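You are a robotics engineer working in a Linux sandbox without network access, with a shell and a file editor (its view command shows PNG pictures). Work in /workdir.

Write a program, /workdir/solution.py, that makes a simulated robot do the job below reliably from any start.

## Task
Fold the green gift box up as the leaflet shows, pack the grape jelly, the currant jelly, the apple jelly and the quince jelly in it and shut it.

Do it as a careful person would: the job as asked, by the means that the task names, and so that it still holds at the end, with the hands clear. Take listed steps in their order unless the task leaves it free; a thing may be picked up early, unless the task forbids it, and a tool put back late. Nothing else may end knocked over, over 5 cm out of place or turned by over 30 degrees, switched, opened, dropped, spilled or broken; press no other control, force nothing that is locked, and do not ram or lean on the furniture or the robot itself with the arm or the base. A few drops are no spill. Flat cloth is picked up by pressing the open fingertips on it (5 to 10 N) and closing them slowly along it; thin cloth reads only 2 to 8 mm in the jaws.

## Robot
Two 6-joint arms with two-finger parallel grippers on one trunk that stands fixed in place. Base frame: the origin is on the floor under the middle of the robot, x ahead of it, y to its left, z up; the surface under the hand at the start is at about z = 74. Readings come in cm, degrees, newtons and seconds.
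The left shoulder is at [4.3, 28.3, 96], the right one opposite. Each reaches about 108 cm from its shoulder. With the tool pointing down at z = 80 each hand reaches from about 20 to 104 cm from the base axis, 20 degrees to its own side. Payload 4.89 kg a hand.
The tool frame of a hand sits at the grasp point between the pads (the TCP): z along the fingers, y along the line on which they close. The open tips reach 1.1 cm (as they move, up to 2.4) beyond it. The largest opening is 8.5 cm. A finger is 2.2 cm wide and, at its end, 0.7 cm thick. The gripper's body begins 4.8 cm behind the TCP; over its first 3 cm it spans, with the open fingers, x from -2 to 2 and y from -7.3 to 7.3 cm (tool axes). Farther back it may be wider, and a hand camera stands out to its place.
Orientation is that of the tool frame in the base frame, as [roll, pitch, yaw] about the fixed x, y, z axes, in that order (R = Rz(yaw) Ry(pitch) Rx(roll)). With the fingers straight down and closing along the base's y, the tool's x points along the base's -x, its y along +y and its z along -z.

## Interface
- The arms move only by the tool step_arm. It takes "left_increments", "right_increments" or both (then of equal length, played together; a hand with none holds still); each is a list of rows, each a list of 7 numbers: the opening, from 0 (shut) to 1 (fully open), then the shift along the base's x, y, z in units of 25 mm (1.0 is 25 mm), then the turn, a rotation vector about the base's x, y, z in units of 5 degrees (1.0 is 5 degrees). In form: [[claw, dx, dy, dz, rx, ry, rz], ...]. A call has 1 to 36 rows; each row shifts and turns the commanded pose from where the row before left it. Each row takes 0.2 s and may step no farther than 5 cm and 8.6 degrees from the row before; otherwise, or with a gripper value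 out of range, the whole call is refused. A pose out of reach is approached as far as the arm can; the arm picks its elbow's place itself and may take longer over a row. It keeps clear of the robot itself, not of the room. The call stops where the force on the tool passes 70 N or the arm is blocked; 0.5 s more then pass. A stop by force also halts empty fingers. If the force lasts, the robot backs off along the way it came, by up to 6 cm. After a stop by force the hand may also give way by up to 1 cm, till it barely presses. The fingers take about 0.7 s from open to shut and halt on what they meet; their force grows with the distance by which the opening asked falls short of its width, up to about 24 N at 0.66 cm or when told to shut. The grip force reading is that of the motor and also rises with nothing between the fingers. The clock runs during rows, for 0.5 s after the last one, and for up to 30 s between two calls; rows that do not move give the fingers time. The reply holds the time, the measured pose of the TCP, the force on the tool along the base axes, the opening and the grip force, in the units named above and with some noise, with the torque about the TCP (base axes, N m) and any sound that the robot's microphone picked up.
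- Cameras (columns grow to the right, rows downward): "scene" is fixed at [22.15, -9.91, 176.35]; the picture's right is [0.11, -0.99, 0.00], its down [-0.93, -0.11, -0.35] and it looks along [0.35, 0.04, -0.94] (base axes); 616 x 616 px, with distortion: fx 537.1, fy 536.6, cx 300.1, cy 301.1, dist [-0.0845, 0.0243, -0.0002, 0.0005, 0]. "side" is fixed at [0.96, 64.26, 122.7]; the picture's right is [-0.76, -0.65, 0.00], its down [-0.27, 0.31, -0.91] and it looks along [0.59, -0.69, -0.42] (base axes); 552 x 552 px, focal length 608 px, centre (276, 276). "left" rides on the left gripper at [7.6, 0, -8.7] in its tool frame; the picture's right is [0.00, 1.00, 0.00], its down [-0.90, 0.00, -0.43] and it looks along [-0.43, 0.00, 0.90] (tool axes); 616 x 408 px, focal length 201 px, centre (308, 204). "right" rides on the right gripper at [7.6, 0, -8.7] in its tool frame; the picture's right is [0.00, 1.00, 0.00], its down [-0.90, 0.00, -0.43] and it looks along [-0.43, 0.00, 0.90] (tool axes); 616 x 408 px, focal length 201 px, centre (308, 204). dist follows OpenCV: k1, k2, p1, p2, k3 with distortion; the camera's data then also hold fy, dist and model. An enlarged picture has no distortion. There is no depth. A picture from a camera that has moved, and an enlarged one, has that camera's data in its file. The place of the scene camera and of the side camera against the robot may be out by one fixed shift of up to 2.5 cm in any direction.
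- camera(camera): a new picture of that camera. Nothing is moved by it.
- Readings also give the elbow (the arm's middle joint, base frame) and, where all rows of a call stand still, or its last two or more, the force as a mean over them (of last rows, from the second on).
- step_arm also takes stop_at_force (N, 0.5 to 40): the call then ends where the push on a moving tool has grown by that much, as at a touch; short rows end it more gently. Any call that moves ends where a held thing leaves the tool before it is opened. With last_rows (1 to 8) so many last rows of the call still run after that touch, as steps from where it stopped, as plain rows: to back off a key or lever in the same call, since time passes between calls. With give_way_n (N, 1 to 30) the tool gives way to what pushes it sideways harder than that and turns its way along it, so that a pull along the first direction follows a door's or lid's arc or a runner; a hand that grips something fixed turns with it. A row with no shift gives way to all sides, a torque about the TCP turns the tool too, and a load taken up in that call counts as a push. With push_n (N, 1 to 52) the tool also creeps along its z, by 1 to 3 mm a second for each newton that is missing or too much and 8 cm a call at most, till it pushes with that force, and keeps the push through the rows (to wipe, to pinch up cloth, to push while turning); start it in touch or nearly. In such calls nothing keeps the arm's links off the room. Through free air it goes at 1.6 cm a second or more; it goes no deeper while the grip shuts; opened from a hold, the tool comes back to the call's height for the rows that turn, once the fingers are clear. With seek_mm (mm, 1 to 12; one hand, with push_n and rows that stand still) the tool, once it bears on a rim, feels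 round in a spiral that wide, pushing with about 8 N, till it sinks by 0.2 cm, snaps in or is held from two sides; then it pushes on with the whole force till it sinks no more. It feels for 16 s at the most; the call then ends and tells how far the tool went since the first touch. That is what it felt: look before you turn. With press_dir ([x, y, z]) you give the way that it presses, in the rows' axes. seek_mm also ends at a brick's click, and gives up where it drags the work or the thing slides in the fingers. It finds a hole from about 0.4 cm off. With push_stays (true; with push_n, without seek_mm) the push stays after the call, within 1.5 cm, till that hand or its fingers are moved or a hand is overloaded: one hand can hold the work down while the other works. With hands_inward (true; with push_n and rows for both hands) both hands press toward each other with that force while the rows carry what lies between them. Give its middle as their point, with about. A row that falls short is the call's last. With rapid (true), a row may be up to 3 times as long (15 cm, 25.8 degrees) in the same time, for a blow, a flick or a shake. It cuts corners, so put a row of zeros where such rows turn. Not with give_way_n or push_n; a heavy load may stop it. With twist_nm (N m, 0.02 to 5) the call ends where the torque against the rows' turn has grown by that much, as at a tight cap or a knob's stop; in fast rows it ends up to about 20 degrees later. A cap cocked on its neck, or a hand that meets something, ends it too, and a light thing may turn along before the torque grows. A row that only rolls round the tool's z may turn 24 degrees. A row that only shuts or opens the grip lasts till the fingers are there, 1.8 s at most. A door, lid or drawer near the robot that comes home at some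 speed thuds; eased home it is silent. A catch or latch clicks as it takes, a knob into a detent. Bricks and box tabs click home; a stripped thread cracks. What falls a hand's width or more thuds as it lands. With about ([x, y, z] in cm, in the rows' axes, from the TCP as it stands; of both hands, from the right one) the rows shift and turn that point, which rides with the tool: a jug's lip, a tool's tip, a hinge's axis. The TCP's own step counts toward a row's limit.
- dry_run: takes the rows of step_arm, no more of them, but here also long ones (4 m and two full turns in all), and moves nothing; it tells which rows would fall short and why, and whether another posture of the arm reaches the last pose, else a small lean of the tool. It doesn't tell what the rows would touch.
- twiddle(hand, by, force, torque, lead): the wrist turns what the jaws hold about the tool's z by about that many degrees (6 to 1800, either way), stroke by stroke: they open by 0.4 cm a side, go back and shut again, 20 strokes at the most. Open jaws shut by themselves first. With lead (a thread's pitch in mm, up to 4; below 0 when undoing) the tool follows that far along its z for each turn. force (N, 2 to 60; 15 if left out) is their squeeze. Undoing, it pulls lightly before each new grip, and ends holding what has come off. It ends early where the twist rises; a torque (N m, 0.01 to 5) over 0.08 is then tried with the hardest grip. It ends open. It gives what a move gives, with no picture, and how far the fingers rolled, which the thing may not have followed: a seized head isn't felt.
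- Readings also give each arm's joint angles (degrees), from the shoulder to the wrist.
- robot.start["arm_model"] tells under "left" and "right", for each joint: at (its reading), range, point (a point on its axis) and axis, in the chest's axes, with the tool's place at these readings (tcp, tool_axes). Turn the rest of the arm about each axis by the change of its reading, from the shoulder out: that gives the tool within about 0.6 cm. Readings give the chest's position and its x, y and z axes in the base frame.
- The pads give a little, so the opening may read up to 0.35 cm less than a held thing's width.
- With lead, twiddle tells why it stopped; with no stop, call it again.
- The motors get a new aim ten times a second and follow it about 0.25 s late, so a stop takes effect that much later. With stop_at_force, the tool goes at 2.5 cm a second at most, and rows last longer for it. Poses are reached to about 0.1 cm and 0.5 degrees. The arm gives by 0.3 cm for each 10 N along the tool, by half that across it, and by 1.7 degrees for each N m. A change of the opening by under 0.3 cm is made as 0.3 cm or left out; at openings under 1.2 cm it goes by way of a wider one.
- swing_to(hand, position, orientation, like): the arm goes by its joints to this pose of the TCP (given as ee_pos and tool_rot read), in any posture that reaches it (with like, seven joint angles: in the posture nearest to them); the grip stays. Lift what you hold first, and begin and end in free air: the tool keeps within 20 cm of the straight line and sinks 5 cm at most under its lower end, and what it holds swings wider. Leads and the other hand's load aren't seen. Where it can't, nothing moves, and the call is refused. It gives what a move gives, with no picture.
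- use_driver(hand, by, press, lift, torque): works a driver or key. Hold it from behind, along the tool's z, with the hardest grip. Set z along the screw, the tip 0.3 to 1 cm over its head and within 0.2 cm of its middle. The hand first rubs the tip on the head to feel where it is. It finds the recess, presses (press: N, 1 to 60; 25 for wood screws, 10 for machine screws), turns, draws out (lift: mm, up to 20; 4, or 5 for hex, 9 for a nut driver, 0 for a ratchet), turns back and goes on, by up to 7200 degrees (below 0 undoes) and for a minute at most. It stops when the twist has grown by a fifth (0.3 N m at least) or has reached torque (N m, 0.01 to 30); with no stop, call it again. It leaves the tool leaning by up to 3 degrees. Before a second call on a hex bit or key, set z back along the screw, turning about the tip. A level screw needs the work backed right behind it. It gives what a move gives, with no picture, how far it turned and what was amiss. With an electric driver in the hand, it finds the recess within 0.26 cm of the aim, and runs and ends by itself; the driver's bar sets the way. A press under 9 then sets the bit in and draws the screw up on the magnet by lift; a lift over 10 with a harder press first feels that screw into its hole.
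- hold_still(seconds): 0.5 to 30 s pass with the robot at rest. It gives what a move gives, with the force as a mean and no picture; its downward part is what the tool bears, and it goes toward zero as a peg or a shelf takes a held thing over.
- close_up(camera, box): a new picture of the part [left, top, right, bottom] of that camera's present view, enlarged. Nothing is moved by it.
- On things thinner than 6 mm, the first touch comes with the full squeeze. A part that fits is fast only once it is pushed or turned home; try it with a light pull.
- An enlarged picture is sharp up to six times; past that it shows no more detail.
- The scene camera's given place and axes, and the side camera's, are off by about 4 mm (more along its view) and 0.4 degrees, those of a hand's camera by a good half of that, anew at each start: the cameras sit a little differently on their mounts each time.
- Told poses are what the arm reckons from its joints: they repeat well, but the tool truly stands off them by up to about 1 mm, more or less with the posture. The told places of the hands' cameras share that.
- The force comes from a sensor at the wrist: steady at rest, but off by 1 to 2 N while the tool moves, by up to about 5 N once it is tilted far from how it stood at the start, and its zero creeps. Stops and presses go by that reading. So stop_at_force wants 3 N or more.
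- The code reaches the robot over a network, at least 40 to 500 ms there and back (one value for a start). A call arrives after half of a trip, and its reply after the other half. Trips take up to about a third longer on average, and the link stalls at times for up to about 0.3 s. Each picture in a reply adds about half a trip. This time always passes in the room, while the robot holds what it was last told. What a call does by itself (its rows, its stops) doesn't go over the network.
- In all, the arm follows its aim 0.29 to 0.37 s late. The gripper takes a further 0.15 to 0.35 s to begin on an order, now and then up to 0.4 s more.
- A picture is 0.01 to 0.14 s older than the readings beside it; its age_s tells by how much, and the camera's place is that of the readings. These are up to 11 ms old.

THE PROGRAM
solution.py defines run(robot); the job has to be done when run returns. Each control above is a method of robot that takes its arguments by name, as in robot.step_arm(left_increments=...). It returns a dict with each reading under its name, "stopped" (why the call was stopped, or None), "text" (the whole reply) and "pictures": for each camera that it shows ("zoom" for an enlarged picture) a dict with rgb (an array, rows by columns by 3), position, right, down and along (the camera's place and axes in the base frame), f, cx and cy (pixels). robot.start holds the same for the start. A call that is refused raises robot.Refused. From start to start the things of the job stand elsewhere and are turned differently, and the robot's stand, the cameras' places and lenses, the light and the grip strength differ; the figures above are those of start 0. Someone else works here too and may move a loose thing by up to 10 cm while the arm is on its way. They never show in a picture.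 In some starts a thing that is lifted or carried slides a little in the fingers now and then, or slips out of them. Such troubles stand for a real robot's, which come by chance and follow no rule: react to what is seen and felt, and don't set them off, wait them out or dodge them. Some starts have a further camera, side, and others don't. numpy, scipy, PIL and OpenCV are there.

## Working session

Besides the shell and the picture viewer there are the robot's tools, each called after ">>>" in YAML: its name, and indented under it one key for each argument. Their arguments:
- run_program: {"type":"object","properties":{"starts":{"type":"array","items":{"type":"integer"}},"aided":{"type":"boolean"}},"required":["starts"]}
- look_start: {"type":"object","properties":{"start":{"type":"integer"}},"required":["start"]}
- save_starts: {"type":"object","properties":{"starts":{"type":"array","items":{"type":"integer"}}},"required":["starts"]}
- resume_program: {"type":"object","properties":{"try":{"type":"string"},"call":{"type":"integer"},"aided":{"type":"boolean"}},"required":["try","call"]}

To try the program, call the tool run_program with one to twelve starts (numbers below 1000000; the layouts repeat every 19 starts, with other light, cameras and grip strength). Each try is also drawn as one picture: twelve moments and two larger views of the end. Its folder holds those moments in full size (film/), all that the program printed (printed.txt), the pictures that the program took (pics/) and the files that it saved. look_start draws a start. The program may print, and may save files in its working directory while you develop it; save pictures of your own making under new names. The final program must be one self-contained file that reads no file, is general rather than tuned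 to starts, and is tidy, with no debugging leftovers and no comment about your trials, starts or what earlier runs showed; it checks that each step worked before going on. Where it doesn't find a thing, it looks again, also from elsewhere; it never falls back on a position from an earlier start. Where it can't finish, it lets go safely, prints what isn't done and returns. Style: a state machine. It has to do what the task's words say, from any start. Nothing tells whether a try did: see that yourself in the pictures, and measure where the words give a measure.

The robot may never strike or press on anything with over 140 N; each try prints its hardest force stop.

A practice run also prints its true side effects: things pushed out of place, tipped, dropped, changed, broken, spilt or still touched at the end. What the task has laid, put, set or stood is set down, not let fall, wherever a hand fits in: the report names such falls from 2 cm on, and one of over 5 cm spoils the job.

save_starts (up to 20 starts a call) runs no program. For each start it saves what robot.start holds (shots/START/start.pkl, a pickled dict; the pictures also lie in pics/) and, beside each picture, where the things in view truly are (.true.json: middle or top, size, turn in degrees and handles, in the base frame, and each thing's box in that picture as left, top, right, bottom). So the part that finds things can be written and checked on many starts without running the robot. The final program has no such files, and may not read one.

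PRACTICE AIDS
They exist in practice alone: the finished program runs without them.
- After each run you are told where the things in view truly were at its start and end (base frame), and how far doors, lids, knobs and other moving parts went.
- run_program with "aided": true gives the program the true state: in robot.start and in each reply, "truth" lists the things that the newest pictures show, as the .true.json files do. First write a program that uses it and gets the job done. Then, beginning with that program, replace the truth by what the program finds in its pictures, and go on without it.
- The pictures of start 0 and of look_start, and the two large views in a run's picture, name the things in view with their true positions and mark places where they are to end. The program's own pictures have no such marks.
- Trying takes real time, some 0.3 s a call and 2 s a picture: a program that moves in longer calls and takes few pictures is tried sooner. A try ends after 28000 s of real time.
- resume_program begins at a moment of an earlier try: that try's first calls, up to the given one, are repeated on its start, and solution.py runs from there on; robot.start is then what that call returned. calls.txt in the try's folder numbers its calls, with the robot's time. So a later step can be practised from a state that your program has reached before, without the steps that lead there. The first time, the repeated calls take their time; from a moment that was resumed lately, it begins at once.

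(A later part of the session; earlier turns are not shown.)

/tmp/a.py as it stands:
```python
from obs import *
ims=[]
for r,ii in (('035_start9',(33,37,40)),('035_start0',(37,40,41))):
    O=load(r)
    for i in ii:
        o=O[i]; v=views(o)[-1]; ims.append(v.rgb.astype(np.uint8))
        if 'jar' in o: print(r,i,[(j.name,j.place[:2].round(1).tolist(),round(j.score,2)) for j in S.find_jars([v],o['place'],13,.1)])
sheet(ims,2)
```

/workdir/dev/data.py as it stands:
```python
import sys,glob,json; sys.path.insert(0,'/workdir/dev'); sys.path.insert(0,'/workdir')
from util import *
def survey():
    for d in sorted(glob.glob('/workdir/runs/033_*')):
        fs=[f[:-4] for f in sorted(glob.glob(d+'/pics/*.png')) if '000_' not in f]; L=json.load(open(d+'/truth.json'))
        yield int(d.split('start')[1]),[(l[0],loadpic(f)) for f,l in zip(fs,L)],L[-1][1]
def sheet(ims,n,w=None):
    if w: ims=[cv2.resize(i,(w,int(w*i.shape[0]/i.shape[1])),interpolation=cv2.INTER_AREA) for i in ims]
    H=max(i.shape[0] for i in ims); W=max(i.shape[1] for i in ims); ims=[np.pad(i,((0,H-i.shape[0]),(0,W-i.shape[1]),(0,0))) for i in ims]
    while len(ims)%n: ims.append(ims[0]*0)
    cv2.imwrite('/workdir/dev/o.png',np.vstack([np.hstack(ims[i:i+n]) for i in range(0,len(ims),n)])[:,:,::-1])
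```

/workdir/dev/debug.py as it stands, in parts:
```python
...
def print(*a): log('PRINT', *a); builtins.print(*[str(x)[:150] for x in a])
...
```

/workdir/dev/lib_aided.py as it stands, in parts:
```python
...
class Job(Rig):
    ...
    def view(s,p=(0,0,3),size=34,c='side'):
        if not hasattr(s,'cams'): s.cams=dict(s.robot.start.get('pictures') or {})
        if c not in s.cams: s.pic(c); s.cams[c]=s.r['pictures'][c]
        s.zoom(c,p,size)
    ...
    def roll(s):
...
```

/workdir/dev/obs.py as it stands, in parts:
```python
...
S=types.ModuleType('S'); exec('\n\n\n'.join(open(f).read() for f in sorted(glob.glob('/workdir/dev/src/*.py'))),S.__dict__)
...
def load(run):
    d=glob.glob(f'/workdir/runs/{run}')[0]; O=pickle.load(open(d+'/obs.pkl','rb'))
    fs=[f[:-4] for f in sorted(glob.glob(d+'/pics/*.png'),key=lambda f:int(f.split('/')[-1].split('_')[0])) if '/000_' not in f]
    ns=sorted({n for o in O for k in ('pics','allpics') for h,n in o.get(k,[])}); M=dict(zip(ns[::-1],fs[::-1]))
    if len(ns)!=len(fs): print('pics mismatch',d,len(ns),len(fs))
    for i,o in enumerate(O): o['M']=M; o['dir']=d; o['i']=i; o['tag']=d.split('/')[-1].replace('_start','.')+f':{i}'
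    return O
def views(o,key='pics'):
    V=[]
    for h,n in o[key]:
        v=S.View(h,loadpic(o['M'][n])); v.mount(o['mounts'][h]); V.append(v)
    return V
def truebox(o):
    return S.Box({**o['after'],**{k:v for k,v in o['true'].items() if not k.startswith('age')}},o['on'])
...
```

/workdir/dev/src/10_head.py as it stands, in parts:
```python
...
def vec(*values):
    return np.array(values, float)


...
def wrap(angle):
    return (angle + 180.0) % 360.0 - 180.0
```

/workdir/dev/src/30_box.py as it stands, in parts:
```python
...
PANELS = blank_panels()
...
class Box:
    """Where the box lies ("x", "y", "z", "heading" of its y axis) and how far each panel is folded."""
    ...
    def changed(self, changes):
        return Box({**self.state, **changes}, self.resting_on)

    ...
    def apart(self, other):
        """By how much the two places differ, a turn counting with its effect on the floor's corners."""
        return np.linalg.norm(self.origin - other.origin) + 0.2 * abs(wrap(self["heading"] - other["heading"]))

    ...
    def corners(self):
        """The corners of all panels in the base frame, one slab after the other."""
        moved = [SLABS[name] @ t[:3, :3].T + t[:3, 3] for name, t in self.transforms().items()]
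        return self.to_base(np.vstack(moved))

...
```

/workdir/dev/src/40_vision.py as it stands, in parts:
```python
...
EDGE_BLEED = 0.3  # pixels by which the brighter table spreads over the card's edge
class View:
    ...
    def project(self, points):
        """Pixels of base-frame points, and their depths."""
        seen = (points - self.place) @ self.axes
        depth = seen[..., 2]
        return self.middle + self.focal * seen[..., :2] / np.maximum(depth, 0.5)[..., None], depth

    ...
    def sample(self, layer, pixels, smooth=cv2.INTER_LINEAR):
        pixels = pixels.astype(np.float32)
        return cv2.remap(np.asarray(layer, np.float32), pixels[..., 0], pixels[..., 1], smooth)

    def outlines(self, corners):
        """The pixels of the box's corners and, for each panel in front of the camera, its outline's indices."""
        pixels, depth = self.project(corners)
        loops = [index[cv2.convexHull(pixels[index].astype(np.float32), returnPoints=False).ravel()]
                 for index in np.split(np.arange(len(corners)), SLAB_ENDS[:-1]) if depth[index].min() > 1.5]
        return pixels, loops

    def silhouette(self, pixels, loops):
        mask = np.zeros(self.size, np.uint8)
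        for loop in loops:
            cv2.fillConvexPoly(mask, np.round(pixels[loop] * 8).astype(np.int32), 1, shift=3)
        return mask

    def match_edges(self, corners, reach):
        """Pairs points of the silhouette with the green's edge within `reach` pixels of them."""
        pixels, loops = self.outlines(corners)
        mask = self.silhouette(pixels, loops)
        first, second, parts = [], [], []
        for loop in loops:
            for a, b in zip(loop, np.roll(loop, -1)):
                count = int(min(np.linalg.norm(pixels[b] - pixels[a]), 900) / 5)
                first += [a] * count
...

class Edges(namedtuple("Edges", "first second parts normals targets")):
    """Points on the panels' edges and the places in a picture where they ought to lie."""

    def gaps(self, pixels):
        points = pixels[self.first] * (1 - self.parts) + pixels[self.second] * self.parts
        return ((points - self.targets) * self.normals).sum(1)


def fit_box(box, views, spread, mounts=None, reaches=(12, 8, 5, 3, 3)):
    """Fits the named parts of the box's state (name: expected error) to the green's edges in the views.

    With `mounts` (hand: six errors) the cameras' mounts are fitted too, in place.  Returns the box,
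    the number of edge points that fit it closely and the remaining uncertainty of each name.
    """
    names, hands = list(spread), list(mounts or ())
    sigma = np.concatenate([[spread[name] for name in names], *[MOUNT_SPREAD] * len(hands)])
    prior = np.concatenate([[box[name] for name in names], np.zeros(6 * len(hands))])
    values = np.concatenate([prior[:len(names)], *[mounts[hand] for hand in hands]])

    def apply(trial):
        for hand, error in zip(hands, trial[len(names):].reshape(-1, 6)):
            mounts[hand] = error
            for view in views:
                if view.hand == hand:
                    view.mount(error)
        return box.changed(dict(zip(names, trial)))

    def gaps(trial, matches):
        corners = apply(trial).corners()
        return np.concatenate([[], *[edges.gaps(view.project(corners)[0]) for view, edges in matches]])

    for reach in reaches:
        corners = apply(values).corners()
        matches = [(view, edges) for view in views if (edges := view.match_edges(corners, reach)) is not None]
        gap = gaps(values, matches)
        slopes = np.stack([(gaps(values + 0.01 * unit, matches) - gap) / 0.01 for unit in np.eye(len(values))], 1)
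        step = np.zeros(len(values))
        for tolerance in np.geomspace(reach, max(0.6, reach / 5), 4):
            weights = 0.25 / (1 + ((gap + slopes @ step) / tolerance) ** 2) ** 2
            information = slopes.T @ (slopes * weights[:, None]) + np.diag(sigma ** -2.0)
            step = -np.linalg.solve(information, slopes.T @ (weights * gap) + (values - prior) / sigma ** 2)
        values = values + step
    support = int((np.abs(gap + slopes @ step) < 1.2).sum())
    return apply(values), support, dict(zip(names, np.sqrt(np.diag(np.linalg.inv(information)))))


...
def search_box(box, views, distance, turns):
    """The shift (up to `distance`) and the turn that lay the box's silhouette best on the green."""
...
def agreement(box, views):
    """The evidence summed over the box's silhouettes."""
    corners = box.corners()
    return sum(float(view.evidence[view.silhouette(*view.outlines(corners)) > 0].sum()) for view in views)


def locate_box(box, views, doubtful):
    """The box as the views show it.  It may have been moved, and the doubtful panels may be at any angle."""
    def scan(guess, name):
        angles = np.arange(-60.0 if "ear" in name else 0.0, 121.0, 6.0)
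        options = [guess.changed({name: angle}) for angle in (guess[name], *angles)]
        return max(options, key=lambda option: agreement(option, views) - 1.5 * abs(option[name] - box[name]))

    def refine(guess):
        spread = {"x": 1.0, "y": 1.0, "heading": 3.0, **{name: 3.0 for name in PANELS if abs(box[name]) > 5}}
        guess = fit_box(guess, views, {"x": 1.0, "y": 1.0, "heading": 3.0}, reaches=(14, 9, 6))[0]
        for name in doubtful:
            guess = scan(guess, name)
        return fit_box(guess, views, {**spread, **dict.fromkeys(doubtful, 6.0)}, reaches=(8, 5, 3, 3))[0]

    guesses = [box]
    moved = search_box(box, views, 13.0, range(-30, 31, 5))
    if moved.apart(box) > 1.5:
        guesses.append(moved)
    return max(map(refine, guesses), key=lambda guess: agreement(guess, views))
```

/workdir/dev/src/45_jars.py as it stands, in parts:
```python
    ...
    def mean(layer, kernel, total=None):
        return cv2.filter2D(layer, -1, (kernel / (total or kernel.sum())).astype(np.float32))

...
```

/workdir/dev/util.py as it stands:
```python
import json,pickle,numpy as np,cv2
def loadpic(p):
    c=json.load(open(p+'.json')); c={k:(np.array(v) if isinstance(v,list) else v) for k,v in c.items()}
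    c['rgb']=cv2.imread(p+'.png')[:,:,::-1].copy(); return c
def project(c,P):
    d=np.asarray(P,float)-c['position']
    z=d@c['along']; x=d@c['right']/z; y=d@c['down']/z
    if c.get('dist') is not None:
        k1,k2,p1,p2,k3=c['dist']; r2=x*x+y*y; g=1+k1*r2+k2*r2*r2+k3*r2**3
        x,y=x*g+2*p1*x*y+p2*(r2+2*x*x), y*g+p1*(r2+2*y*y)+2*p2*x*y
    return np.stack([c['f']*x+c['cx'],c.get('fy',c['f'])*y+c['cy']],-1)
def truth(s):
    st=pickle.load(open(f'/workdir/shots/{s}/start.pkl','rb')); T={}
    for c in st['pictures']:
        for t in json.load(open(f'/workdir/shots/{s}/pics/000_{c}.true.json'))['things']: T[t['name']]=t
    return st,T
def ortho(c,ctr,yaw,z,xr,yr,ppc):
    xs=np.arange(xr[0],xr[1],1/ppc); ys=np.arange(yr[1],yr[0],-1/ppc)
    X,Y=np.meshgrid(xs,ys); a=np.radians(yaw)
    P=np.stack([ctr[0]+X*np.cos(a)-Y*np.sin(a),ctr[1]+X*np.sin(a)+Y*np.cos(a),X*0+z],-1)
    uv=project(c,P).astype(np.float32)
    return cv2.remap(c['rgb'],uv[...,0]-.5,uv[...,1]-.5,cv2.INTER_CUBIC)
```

View /workdir/dev/o.png

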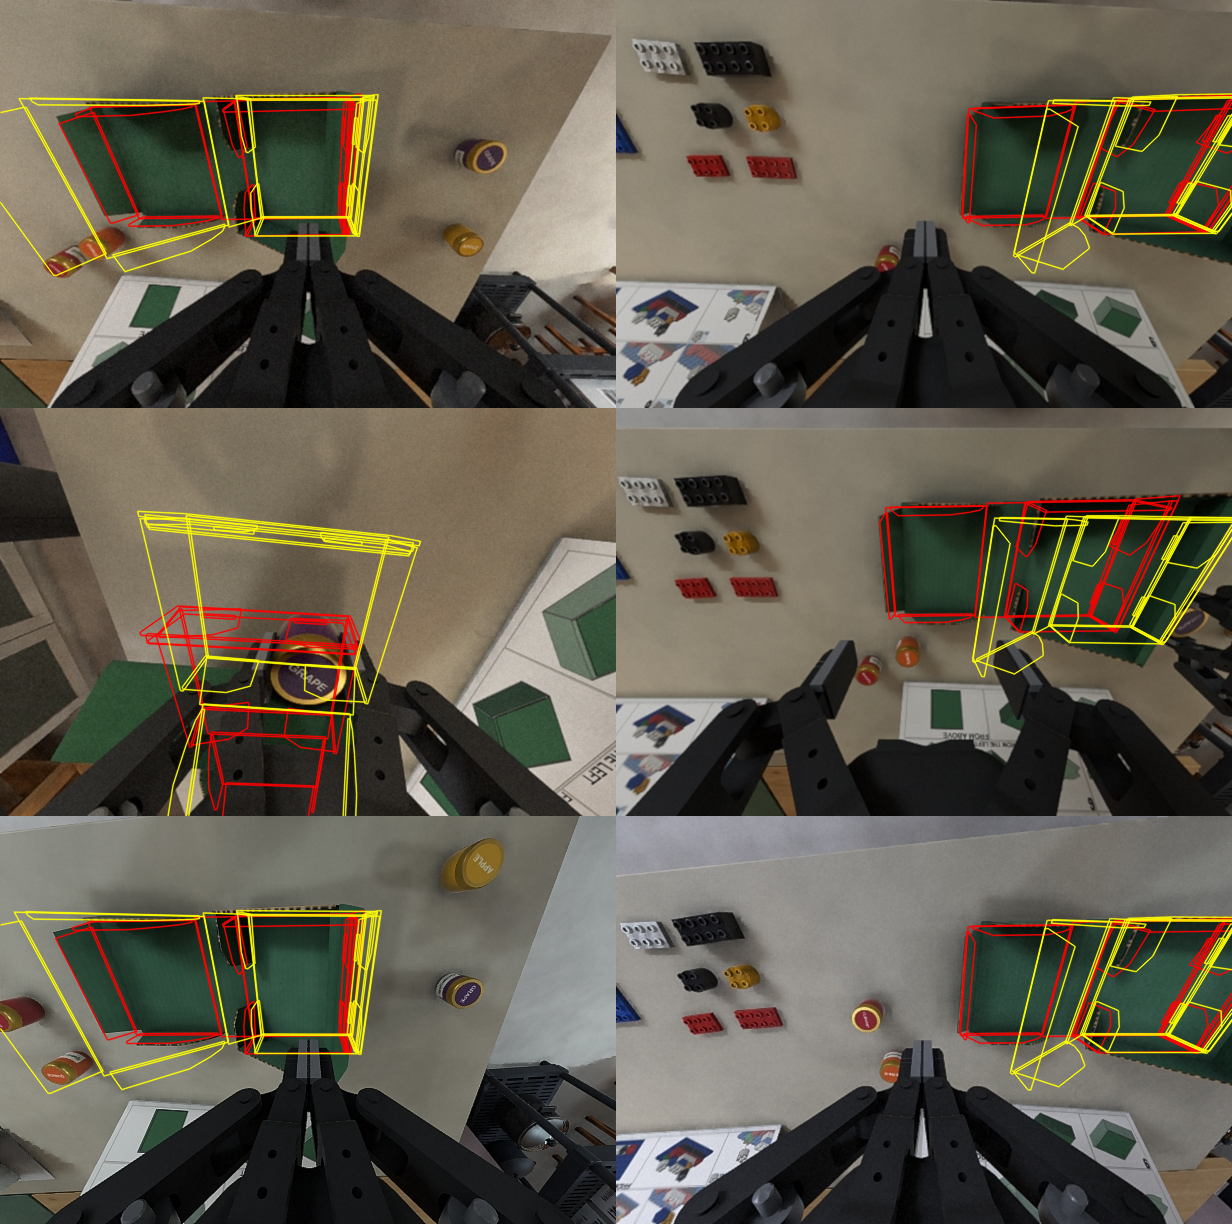

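```bash
cd /workdir && cp /tmp/a.py dev/a.py && python dev/a.py
```

```text
035_start9 33 [('currant', [63.7, -23.1], 0.8), ('grape', [71.4, -11.8], 0.77), ('apple', [64.0, -17.2], 0.51)]
035_start9 37 [('currant', [63.6, -23.1], 0.8), ('grape', [71.2, -11.7], 0.77), ('apple', [63.9, -16.9], 0.56)]
035_start9 40 [('apple', [63.9, -17.1], 0.84), ('currant', [64.5, -22.8], 0.78), ('quince', [58.4, -24.3], 0.77)]
035_start0 37 [('grape', [62.2, 4.1], 0.79), ('currant', [55.5, -7.0], 0.71), ('apple', [55.3, -1.4], 0.56)]
035_start0 40 [('quince', [48.9, -7.9], 0.79), ('apple', [55.3, -1.4], 0.76), ('currant', [55.5, -6.8], 0.76)]
```

View /workdir/dev/o.png

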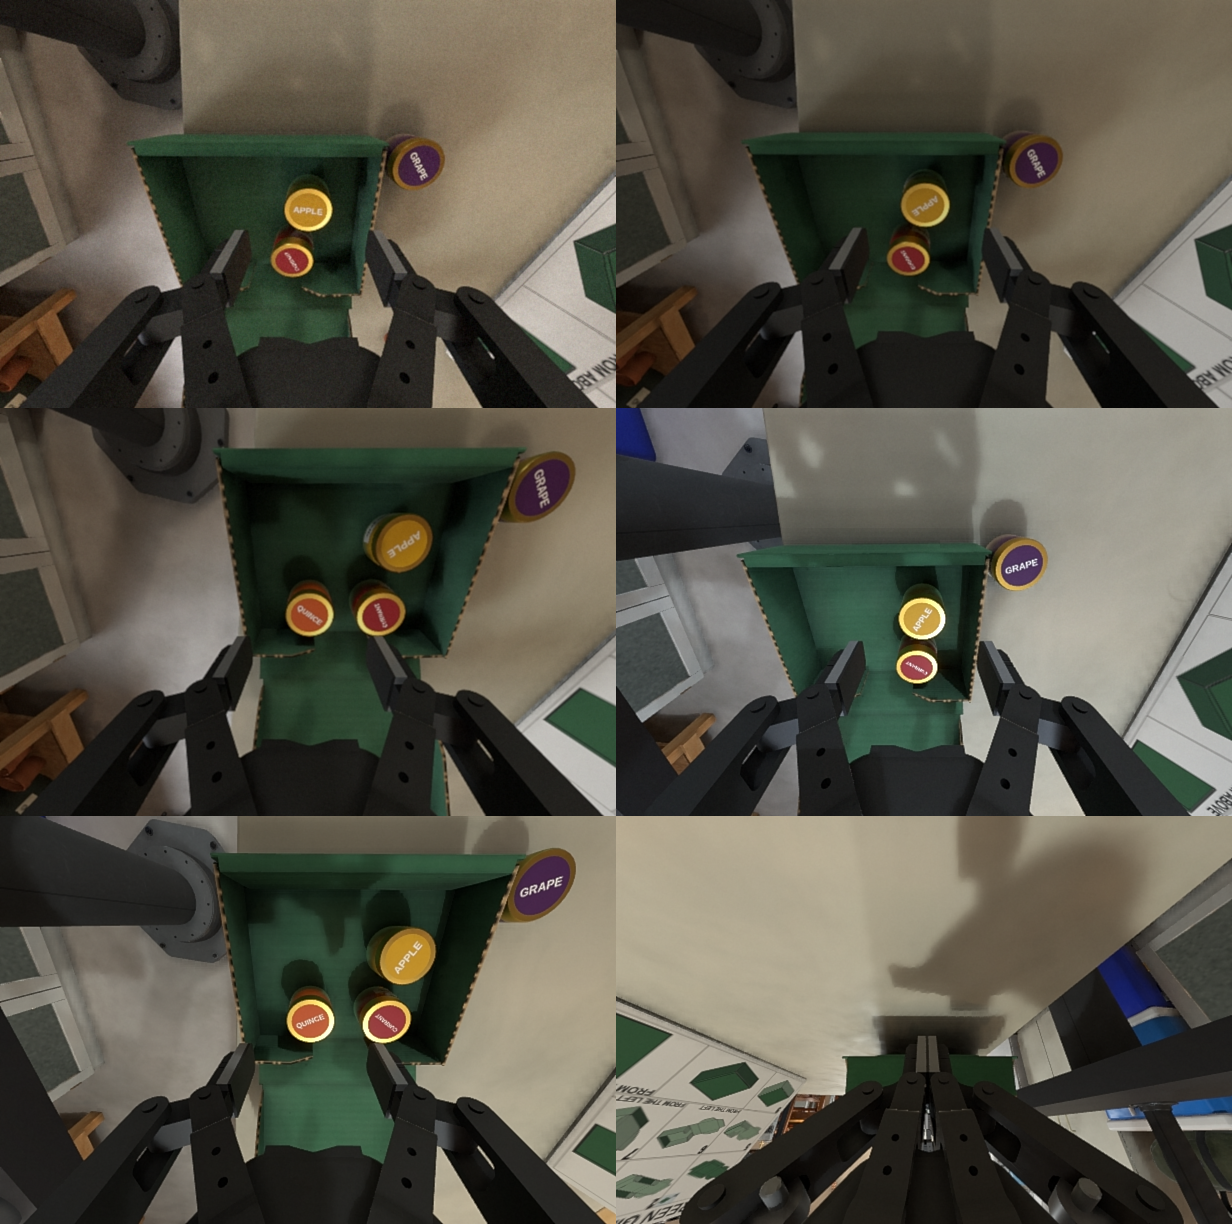

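```bash
cd /workdir && python - <<'E'
def sub(p,*pairs):
    s=open(p).read()
    for a,b in pairs:
        assert s.count(a)==1,(p,a,s.count(a)); s=s.replace(a,b)
    open(p,'w').write(s)
open('dev/ed.py','w').write('''def sub(p,*pairs):
    p='/workdir/dev/'+p; s=open(p).read()
    for a,b in pairs:
        assert s.count(a)==1,(p,a,s.count(a)); s=s.replace(a,b)
    open(p,'w').write(s)
def between(p,start,end,new):
    p='/workdir/dev/'+p; s=open(p).read(); assert s.count(start)==1,(start,s.count(start)); i=s.index(start); j=s.index(end,i) if end else len(s)
    open(p,'w').write(s[:i]+new+s[j:])
''')
import sys; sys.path.insert(0,'dev')
from ed import *
between('src/40_vision.py','    def match_edges(self','class Edges','''    def border(self, corners):
        """Points along the part of the box's silhouette that lies within the picture."""
        pixels, loops = self.outlines(corners)
        first, second, parts = [0], [1], [0.0]
        for loop in loops:
            for a, b in zip(loop, np.roll(loop, -1)):
                count = int(min(np.linalg.norm(pixels[b] - pixels[a]), 900) / 5)
                first += [a] * count
                second += [b] * count
                parts += [(k + 0.5) / count for k in range(count)]
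        first, second, parts = np.array(first), np.array(second), np.array(parts)[:, None]
        normals = (pixels[second] - pixels[first]) @ np.array([[0.0, -1.0], [1.0, 0.0]])
        normals /= np.linalg.norm(normals, axis=1, keepdims=True) + 1e-9
        edges = Edges(first, second, parts, normals, pixels[first] * (1 - parts) + pixels[second] * parts)
        outer = self.across(self.silhouette(pixels, loops), edges, (2, 4)).max(1) < 0.3
        inside = (np.abs(edges.places - self.middle) < self.middle - 3).all(1)
        return edges, outer & inside & (parts[:, 0] > 0)

    def across(self, layer, edges, offsets):
        """Samples of a layer at these distances outward of the edge points."""
        return self.sample(layer, edges.places[:, None] + edges.normals[:, None] * vec(*offsets)[:, None])

    def match_edges(self, corners, reach):
        """Pairs points of the silhouette with the green's edge within `reach` pixels of them."""
        edges, usable = self.border(corners)
        offsets = np.arange(-reach - 4, reach + 5)
        greenness, green, bright = (self.across(layer, edges, offsets)
                                    for layer in (self.greenness, self.green, self.bright))
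        drop = greenness[:, 3:-5] - greenness[:, 5:-3]
        merit = drop * (green[:, 1:-7] > 0.5) * (bright[:, 7:-1] > 0.5) * np.exp(-0.5 * (offsets[4:-4] / reach) ** 2)
        best = np.clip(merit.argmax(1), 1, drop.shape[1] - 2)
        before, peak, after = (drop[np.arange(len(best)), best + k] for k in (-1, 0, 1))
        fraction = np.clip(0.5 * (before - after) / np.minimum(before - 2 * peak + after, -1e-6), -1, 1)
        gap = offsets[4:-4][best] + fraction + EDGE_BLEED
        edges = edges._replace(places=edges.places + edges.normals * gap[:, None])
        return Edges(*(field[usable & (merit.max(1) > 0.035)] for field in edges))

    def verdicts(self, corners):
        """How many points of the silhouette the picture bears out, and how many it speaks against."""
        edges, usable = self.border(corners)
        inner, outer = (self.across(self.evidence, edges, offsets).mean(1) for offsets in ((-7, -5), (5, 7)))
        return vec((usable & (inner > 0.5) & (outer < -0.5)).sum(), (usable & ((inner < -0.5) | (outer > 0.5))).sum())


''')
sub('src/40_vision.py',('"first second parts normals targets"','"first second parts normals places"'),
 ('"""Points on the panels\' edges and the places in a picture where they ought to lie."""','"""Points on the panels\' edges, each between two corners, and their places in a picture."""'),
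 ('(points - self.targets)','(points - self.places)'),
 ("matches = [(view, edges) for view in views if (edges := view.match_edges(corners, reach)) is not None]","matches = [(view, view.match_edges(corners, reach)) for view in views]"),
 ("""    With `mounts` (hand: six errors) the cameras' mounts are fitted too, in place.  Returns the box,
    the number of edge points that fit it closely and the remaining uncertainty of each name.
""","""    With `mounts` (hand: six errors) the cameras' mounts are fitted too, in place.
"""),
 ("""    support = int((np.abs(gap + slopes @ step) < 1.2).sum())
    return apply(values), support, dict(zip(names, np.sqrt(np.diag(np.linalg.inv(information)))))
""","    return apply(values)\n"),
 ("np.concatenate([[], *[edges.gaps(view.project(corners)[0]) for view, edges in matches]])","np.concatenate([edges.gaps(view.project(corners)[0]) for view, edges in matches])"))
between('src/40_vision.py','def locate_box',None,'''def fit_quality(box, views):
    """The share of the box's silhouette that the views bear out; low, too, if they show little of it."""
    borne_out, against = sum(view.verdicts(box.corners()) for view in views)
    return borne_out / (borne_out + against + 5)


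def locate_box(box, views, doubtful, distance=13.0):
    """The box as the views show it.  It may have been moved, and the doubtful panels may be at any angle."""
    place = {"x": 1.0, "y": 1.0, "heading": 3.0}

    def scan(guess, name):
        angles = np.arange(-60.0 if "ear" in name else 0.0, 103.0, 6.0)
        options = [guess.changed({name: angle}) for angle in (guess[name], *angles)]
        return max(options, key=lambda option: agreement(option, views) - 1.5 * abs(option[name] - box[name]))

    def refine(guess):
        guess = fit_box(guess, views, place, reaches=(14, 9, 6))
        for name in doubtful:
            guess = scan(guess, name)
        spread = {**place, **{name: 2.0 for name in PANELS if abs(box[name]) > 5}, **dict.fromkeys(doubtful, 6.0)}
        fitted = fit_box(guess, views, spread, reaches=(8, 5, 3, 3))
        return guess.changed({name: fitted[name] for name in (*place, *doubtful)})

    guesses = [box]
    if box["back wall"] > 15 and box["lid"] < 15:  # the empty box rests as well on its open lid as on its floor
        guesses.append(Box(box.state, "lid" if box.resting_on == "floor" else "floor"))
    moved = [search_box(guess, views, distance, range(-30, 31, 5)) for guess in guesses]
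    guesses += [guess for guess in moved if guess.apart(box) > 1.5]
    return max(map(refine, guesses), key=lambda guess: agreement(guess, views))
''')
E
cat > dev/redo.py <<'E'
"""redo.py RUNGLOB [all]: re-runs locate_box on recorded observations, from the true previous state"""
from obs import *
from multiprocessing import Pool
def short(n): return ''.join(w[0] for w in n.split()) if ' ' in n else n
def one(o):
    V=views(o); T=truebox(o); st=dict(o['before'])
    for k in S.PANELS:
        if k not in o['doubtful'] and k in o['true']: st[k]=T[k]
    t=time.process_time(); b=S.locate_box(S.Box(st,o['on']),V,o['doubtful']); t=time.process_time()-t
    e=np.array([b['x']-T['x'],b['y']-T['y'],S.wrap(b['heading']-T['heading'])])
    c=sum(v.verdicts(b.corners()) for v in V); q0=S.fit_quality(S.Box(o['after'],o['on']),V)
    return f"{o['tag']} {o['state'][-14:]} {b.resting_on[0]} e{e} q={S.fit_quality(b,V):.2f} n={c[0]:.0f} (was {q0:.2f}) "+' '.join(f"{short(k)}={b[k]:.0f}/{T[k]:.0f}" for k in o['doubtful'])
if __name__=='__main__':
    O=[o for d in sorted(glob.glob('/workdir/runs/'+sys.argv[1])) for o in load(d.split('/')[-1]) if 'after' in o and o['true']]
    with Pool(2) as p:
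        for l in p.imap(one,O): print(l)
E
time python dev/redo.py 035_start9
```

```text
035.9:0 find the blank f e[ 0.11  0.13 -0.15] q=0.96 n=346 (was 0.96) 
035.9:2  the near side f e[-0.01 -0.09 -0.61] q=0.93 n=263 (was 0.93) 
035.9:3  the near side f e[-0.02  0.07  0.45] q=0.97 n=358 (was 0.82) ns=98/94
035.9:4 d the far side f e[-0.01 -0.03  0.44] q=0.93 n=312 (was 0.84) 
035.9:5 d the far side f e[-0.06  0.03  0.16] q=0.96 n=315 (was 0.82) 
035.9:6 d the far side f e[-0.11  0.04  0.35] q=0.82 n=274 (was 0.94) 
035.9:7 d the far side f e[-0.03 -0.   -0.3 ] q=0.91 n=386 (was 0.76) fs=96/93
035.9:8 the front ears f e[-0.1  -0.1  -0.27] q=0.80 n=268 (was 0.89) 
035.9:9 the front ears f e[-0.06  0.05 -0.33] q=0.96 n=299 (was 0.89) ffe=95/91 nfe=90/86
035.9:10  the back ears f e[-0.08  0.1  -0.48] q=0.95 n=314 (was 0.87) 
035.9:11  the back ears f e[-0.08  0.08 -0.49] q=0.97 n=262 (was 0.97) fbe=96/89 nbe=90/90
035.9:12 the front wall f e[ 0.03 -0.08 -0.16] q=0.94 n=245 (was 0.84) 
035.9:13 the front wall f e[-0.07  0.01  0.09] q=0.97 n=319 (was 0.97) fw=44/43
035.9:14 the front wall f e[-0.04 -0.18 -0.21] q=0.92 n=200 (was 0.91) 
035.9:15 the front wall f e[-0.07 -0.03  0.25] q=0.98 n=354 (was 0.98) fw=89/89
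035.9:16  the back wall f e[-0.06 -0.13  0.26] q=0.96 n=264 (was 0.95) 
035.9:17  the back wall f e[-0.05  0.07 -0.  ] q=0.97 n=342 (was 0.97) 
035.9:18  the back wall f e[ 0.01  0.16 -0.04] q=0.98 n=278 (was 0.97) 
035.9:19  the back wall f e[ 0.07 -0.   -0.47] q=0.99 n=337 (was 0.98) bw=37/37
035.9:20  and the wings f e[ 0.02  0.3  -0.22] q=0.94 n=323 (was 0.94) 
035.9:21  and the wings l e[-0.07  0.17 -0.13] q=0.76 n=178 (was 0.76) 
035.9:22  and the wings l e[-0.07  0.19 -0.19] q=0.80 n=207 (was 0.80) 
035.9:23  and the wings l e[ 0.01  0.18 -0.37] q=0.84 n=239 (was 0.85) 
035.9:24  and the wings l e[0.16 0.14 0.74] q=0.96 n=325 (was 0.85) bw=33/33 flap=57/54 fw=105/94 nw=96/94
035.9:26 he grape jelly l e[-1.57 -4.28  0.76] q=0.40 n=112 (was 0.40) 
035.9:29  currant jelly f e[-1.62 -0.25  0.53] q=0.35 n=61 (was 0.54) 
035.9:32 he apple jelly f e[0.01 0.11 0.45] q=0.84 n=243 (was 0.60) 
035.9:34 he apple jelly f e[0.09 0.11 0.57] q=0.96 n=365 (was 0.95) bw=24/35 flap=54/54 fw=90/94 nw=101/93
035.9:36 he apple jelly f e[0.08 0.12 0.52] q=0.96 n=137 (was 0.71) 
035.9:39 e quince jelly f e[0.02 0.07 0.46] q=0.97 n=184 (was 0.69) 
035.9:41 shut the lid f e[0.14 0.04 0.19] q=0.94 n=149 (was 0.56) 
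035.9:42 shut the lid f e[-0.04  0.05  0.22] q=0.99 n=348 (was 0.99) bw=87/88 lid=93/95
real	0m4.262s
user	0m7.786s
sys	0m0.288s
```

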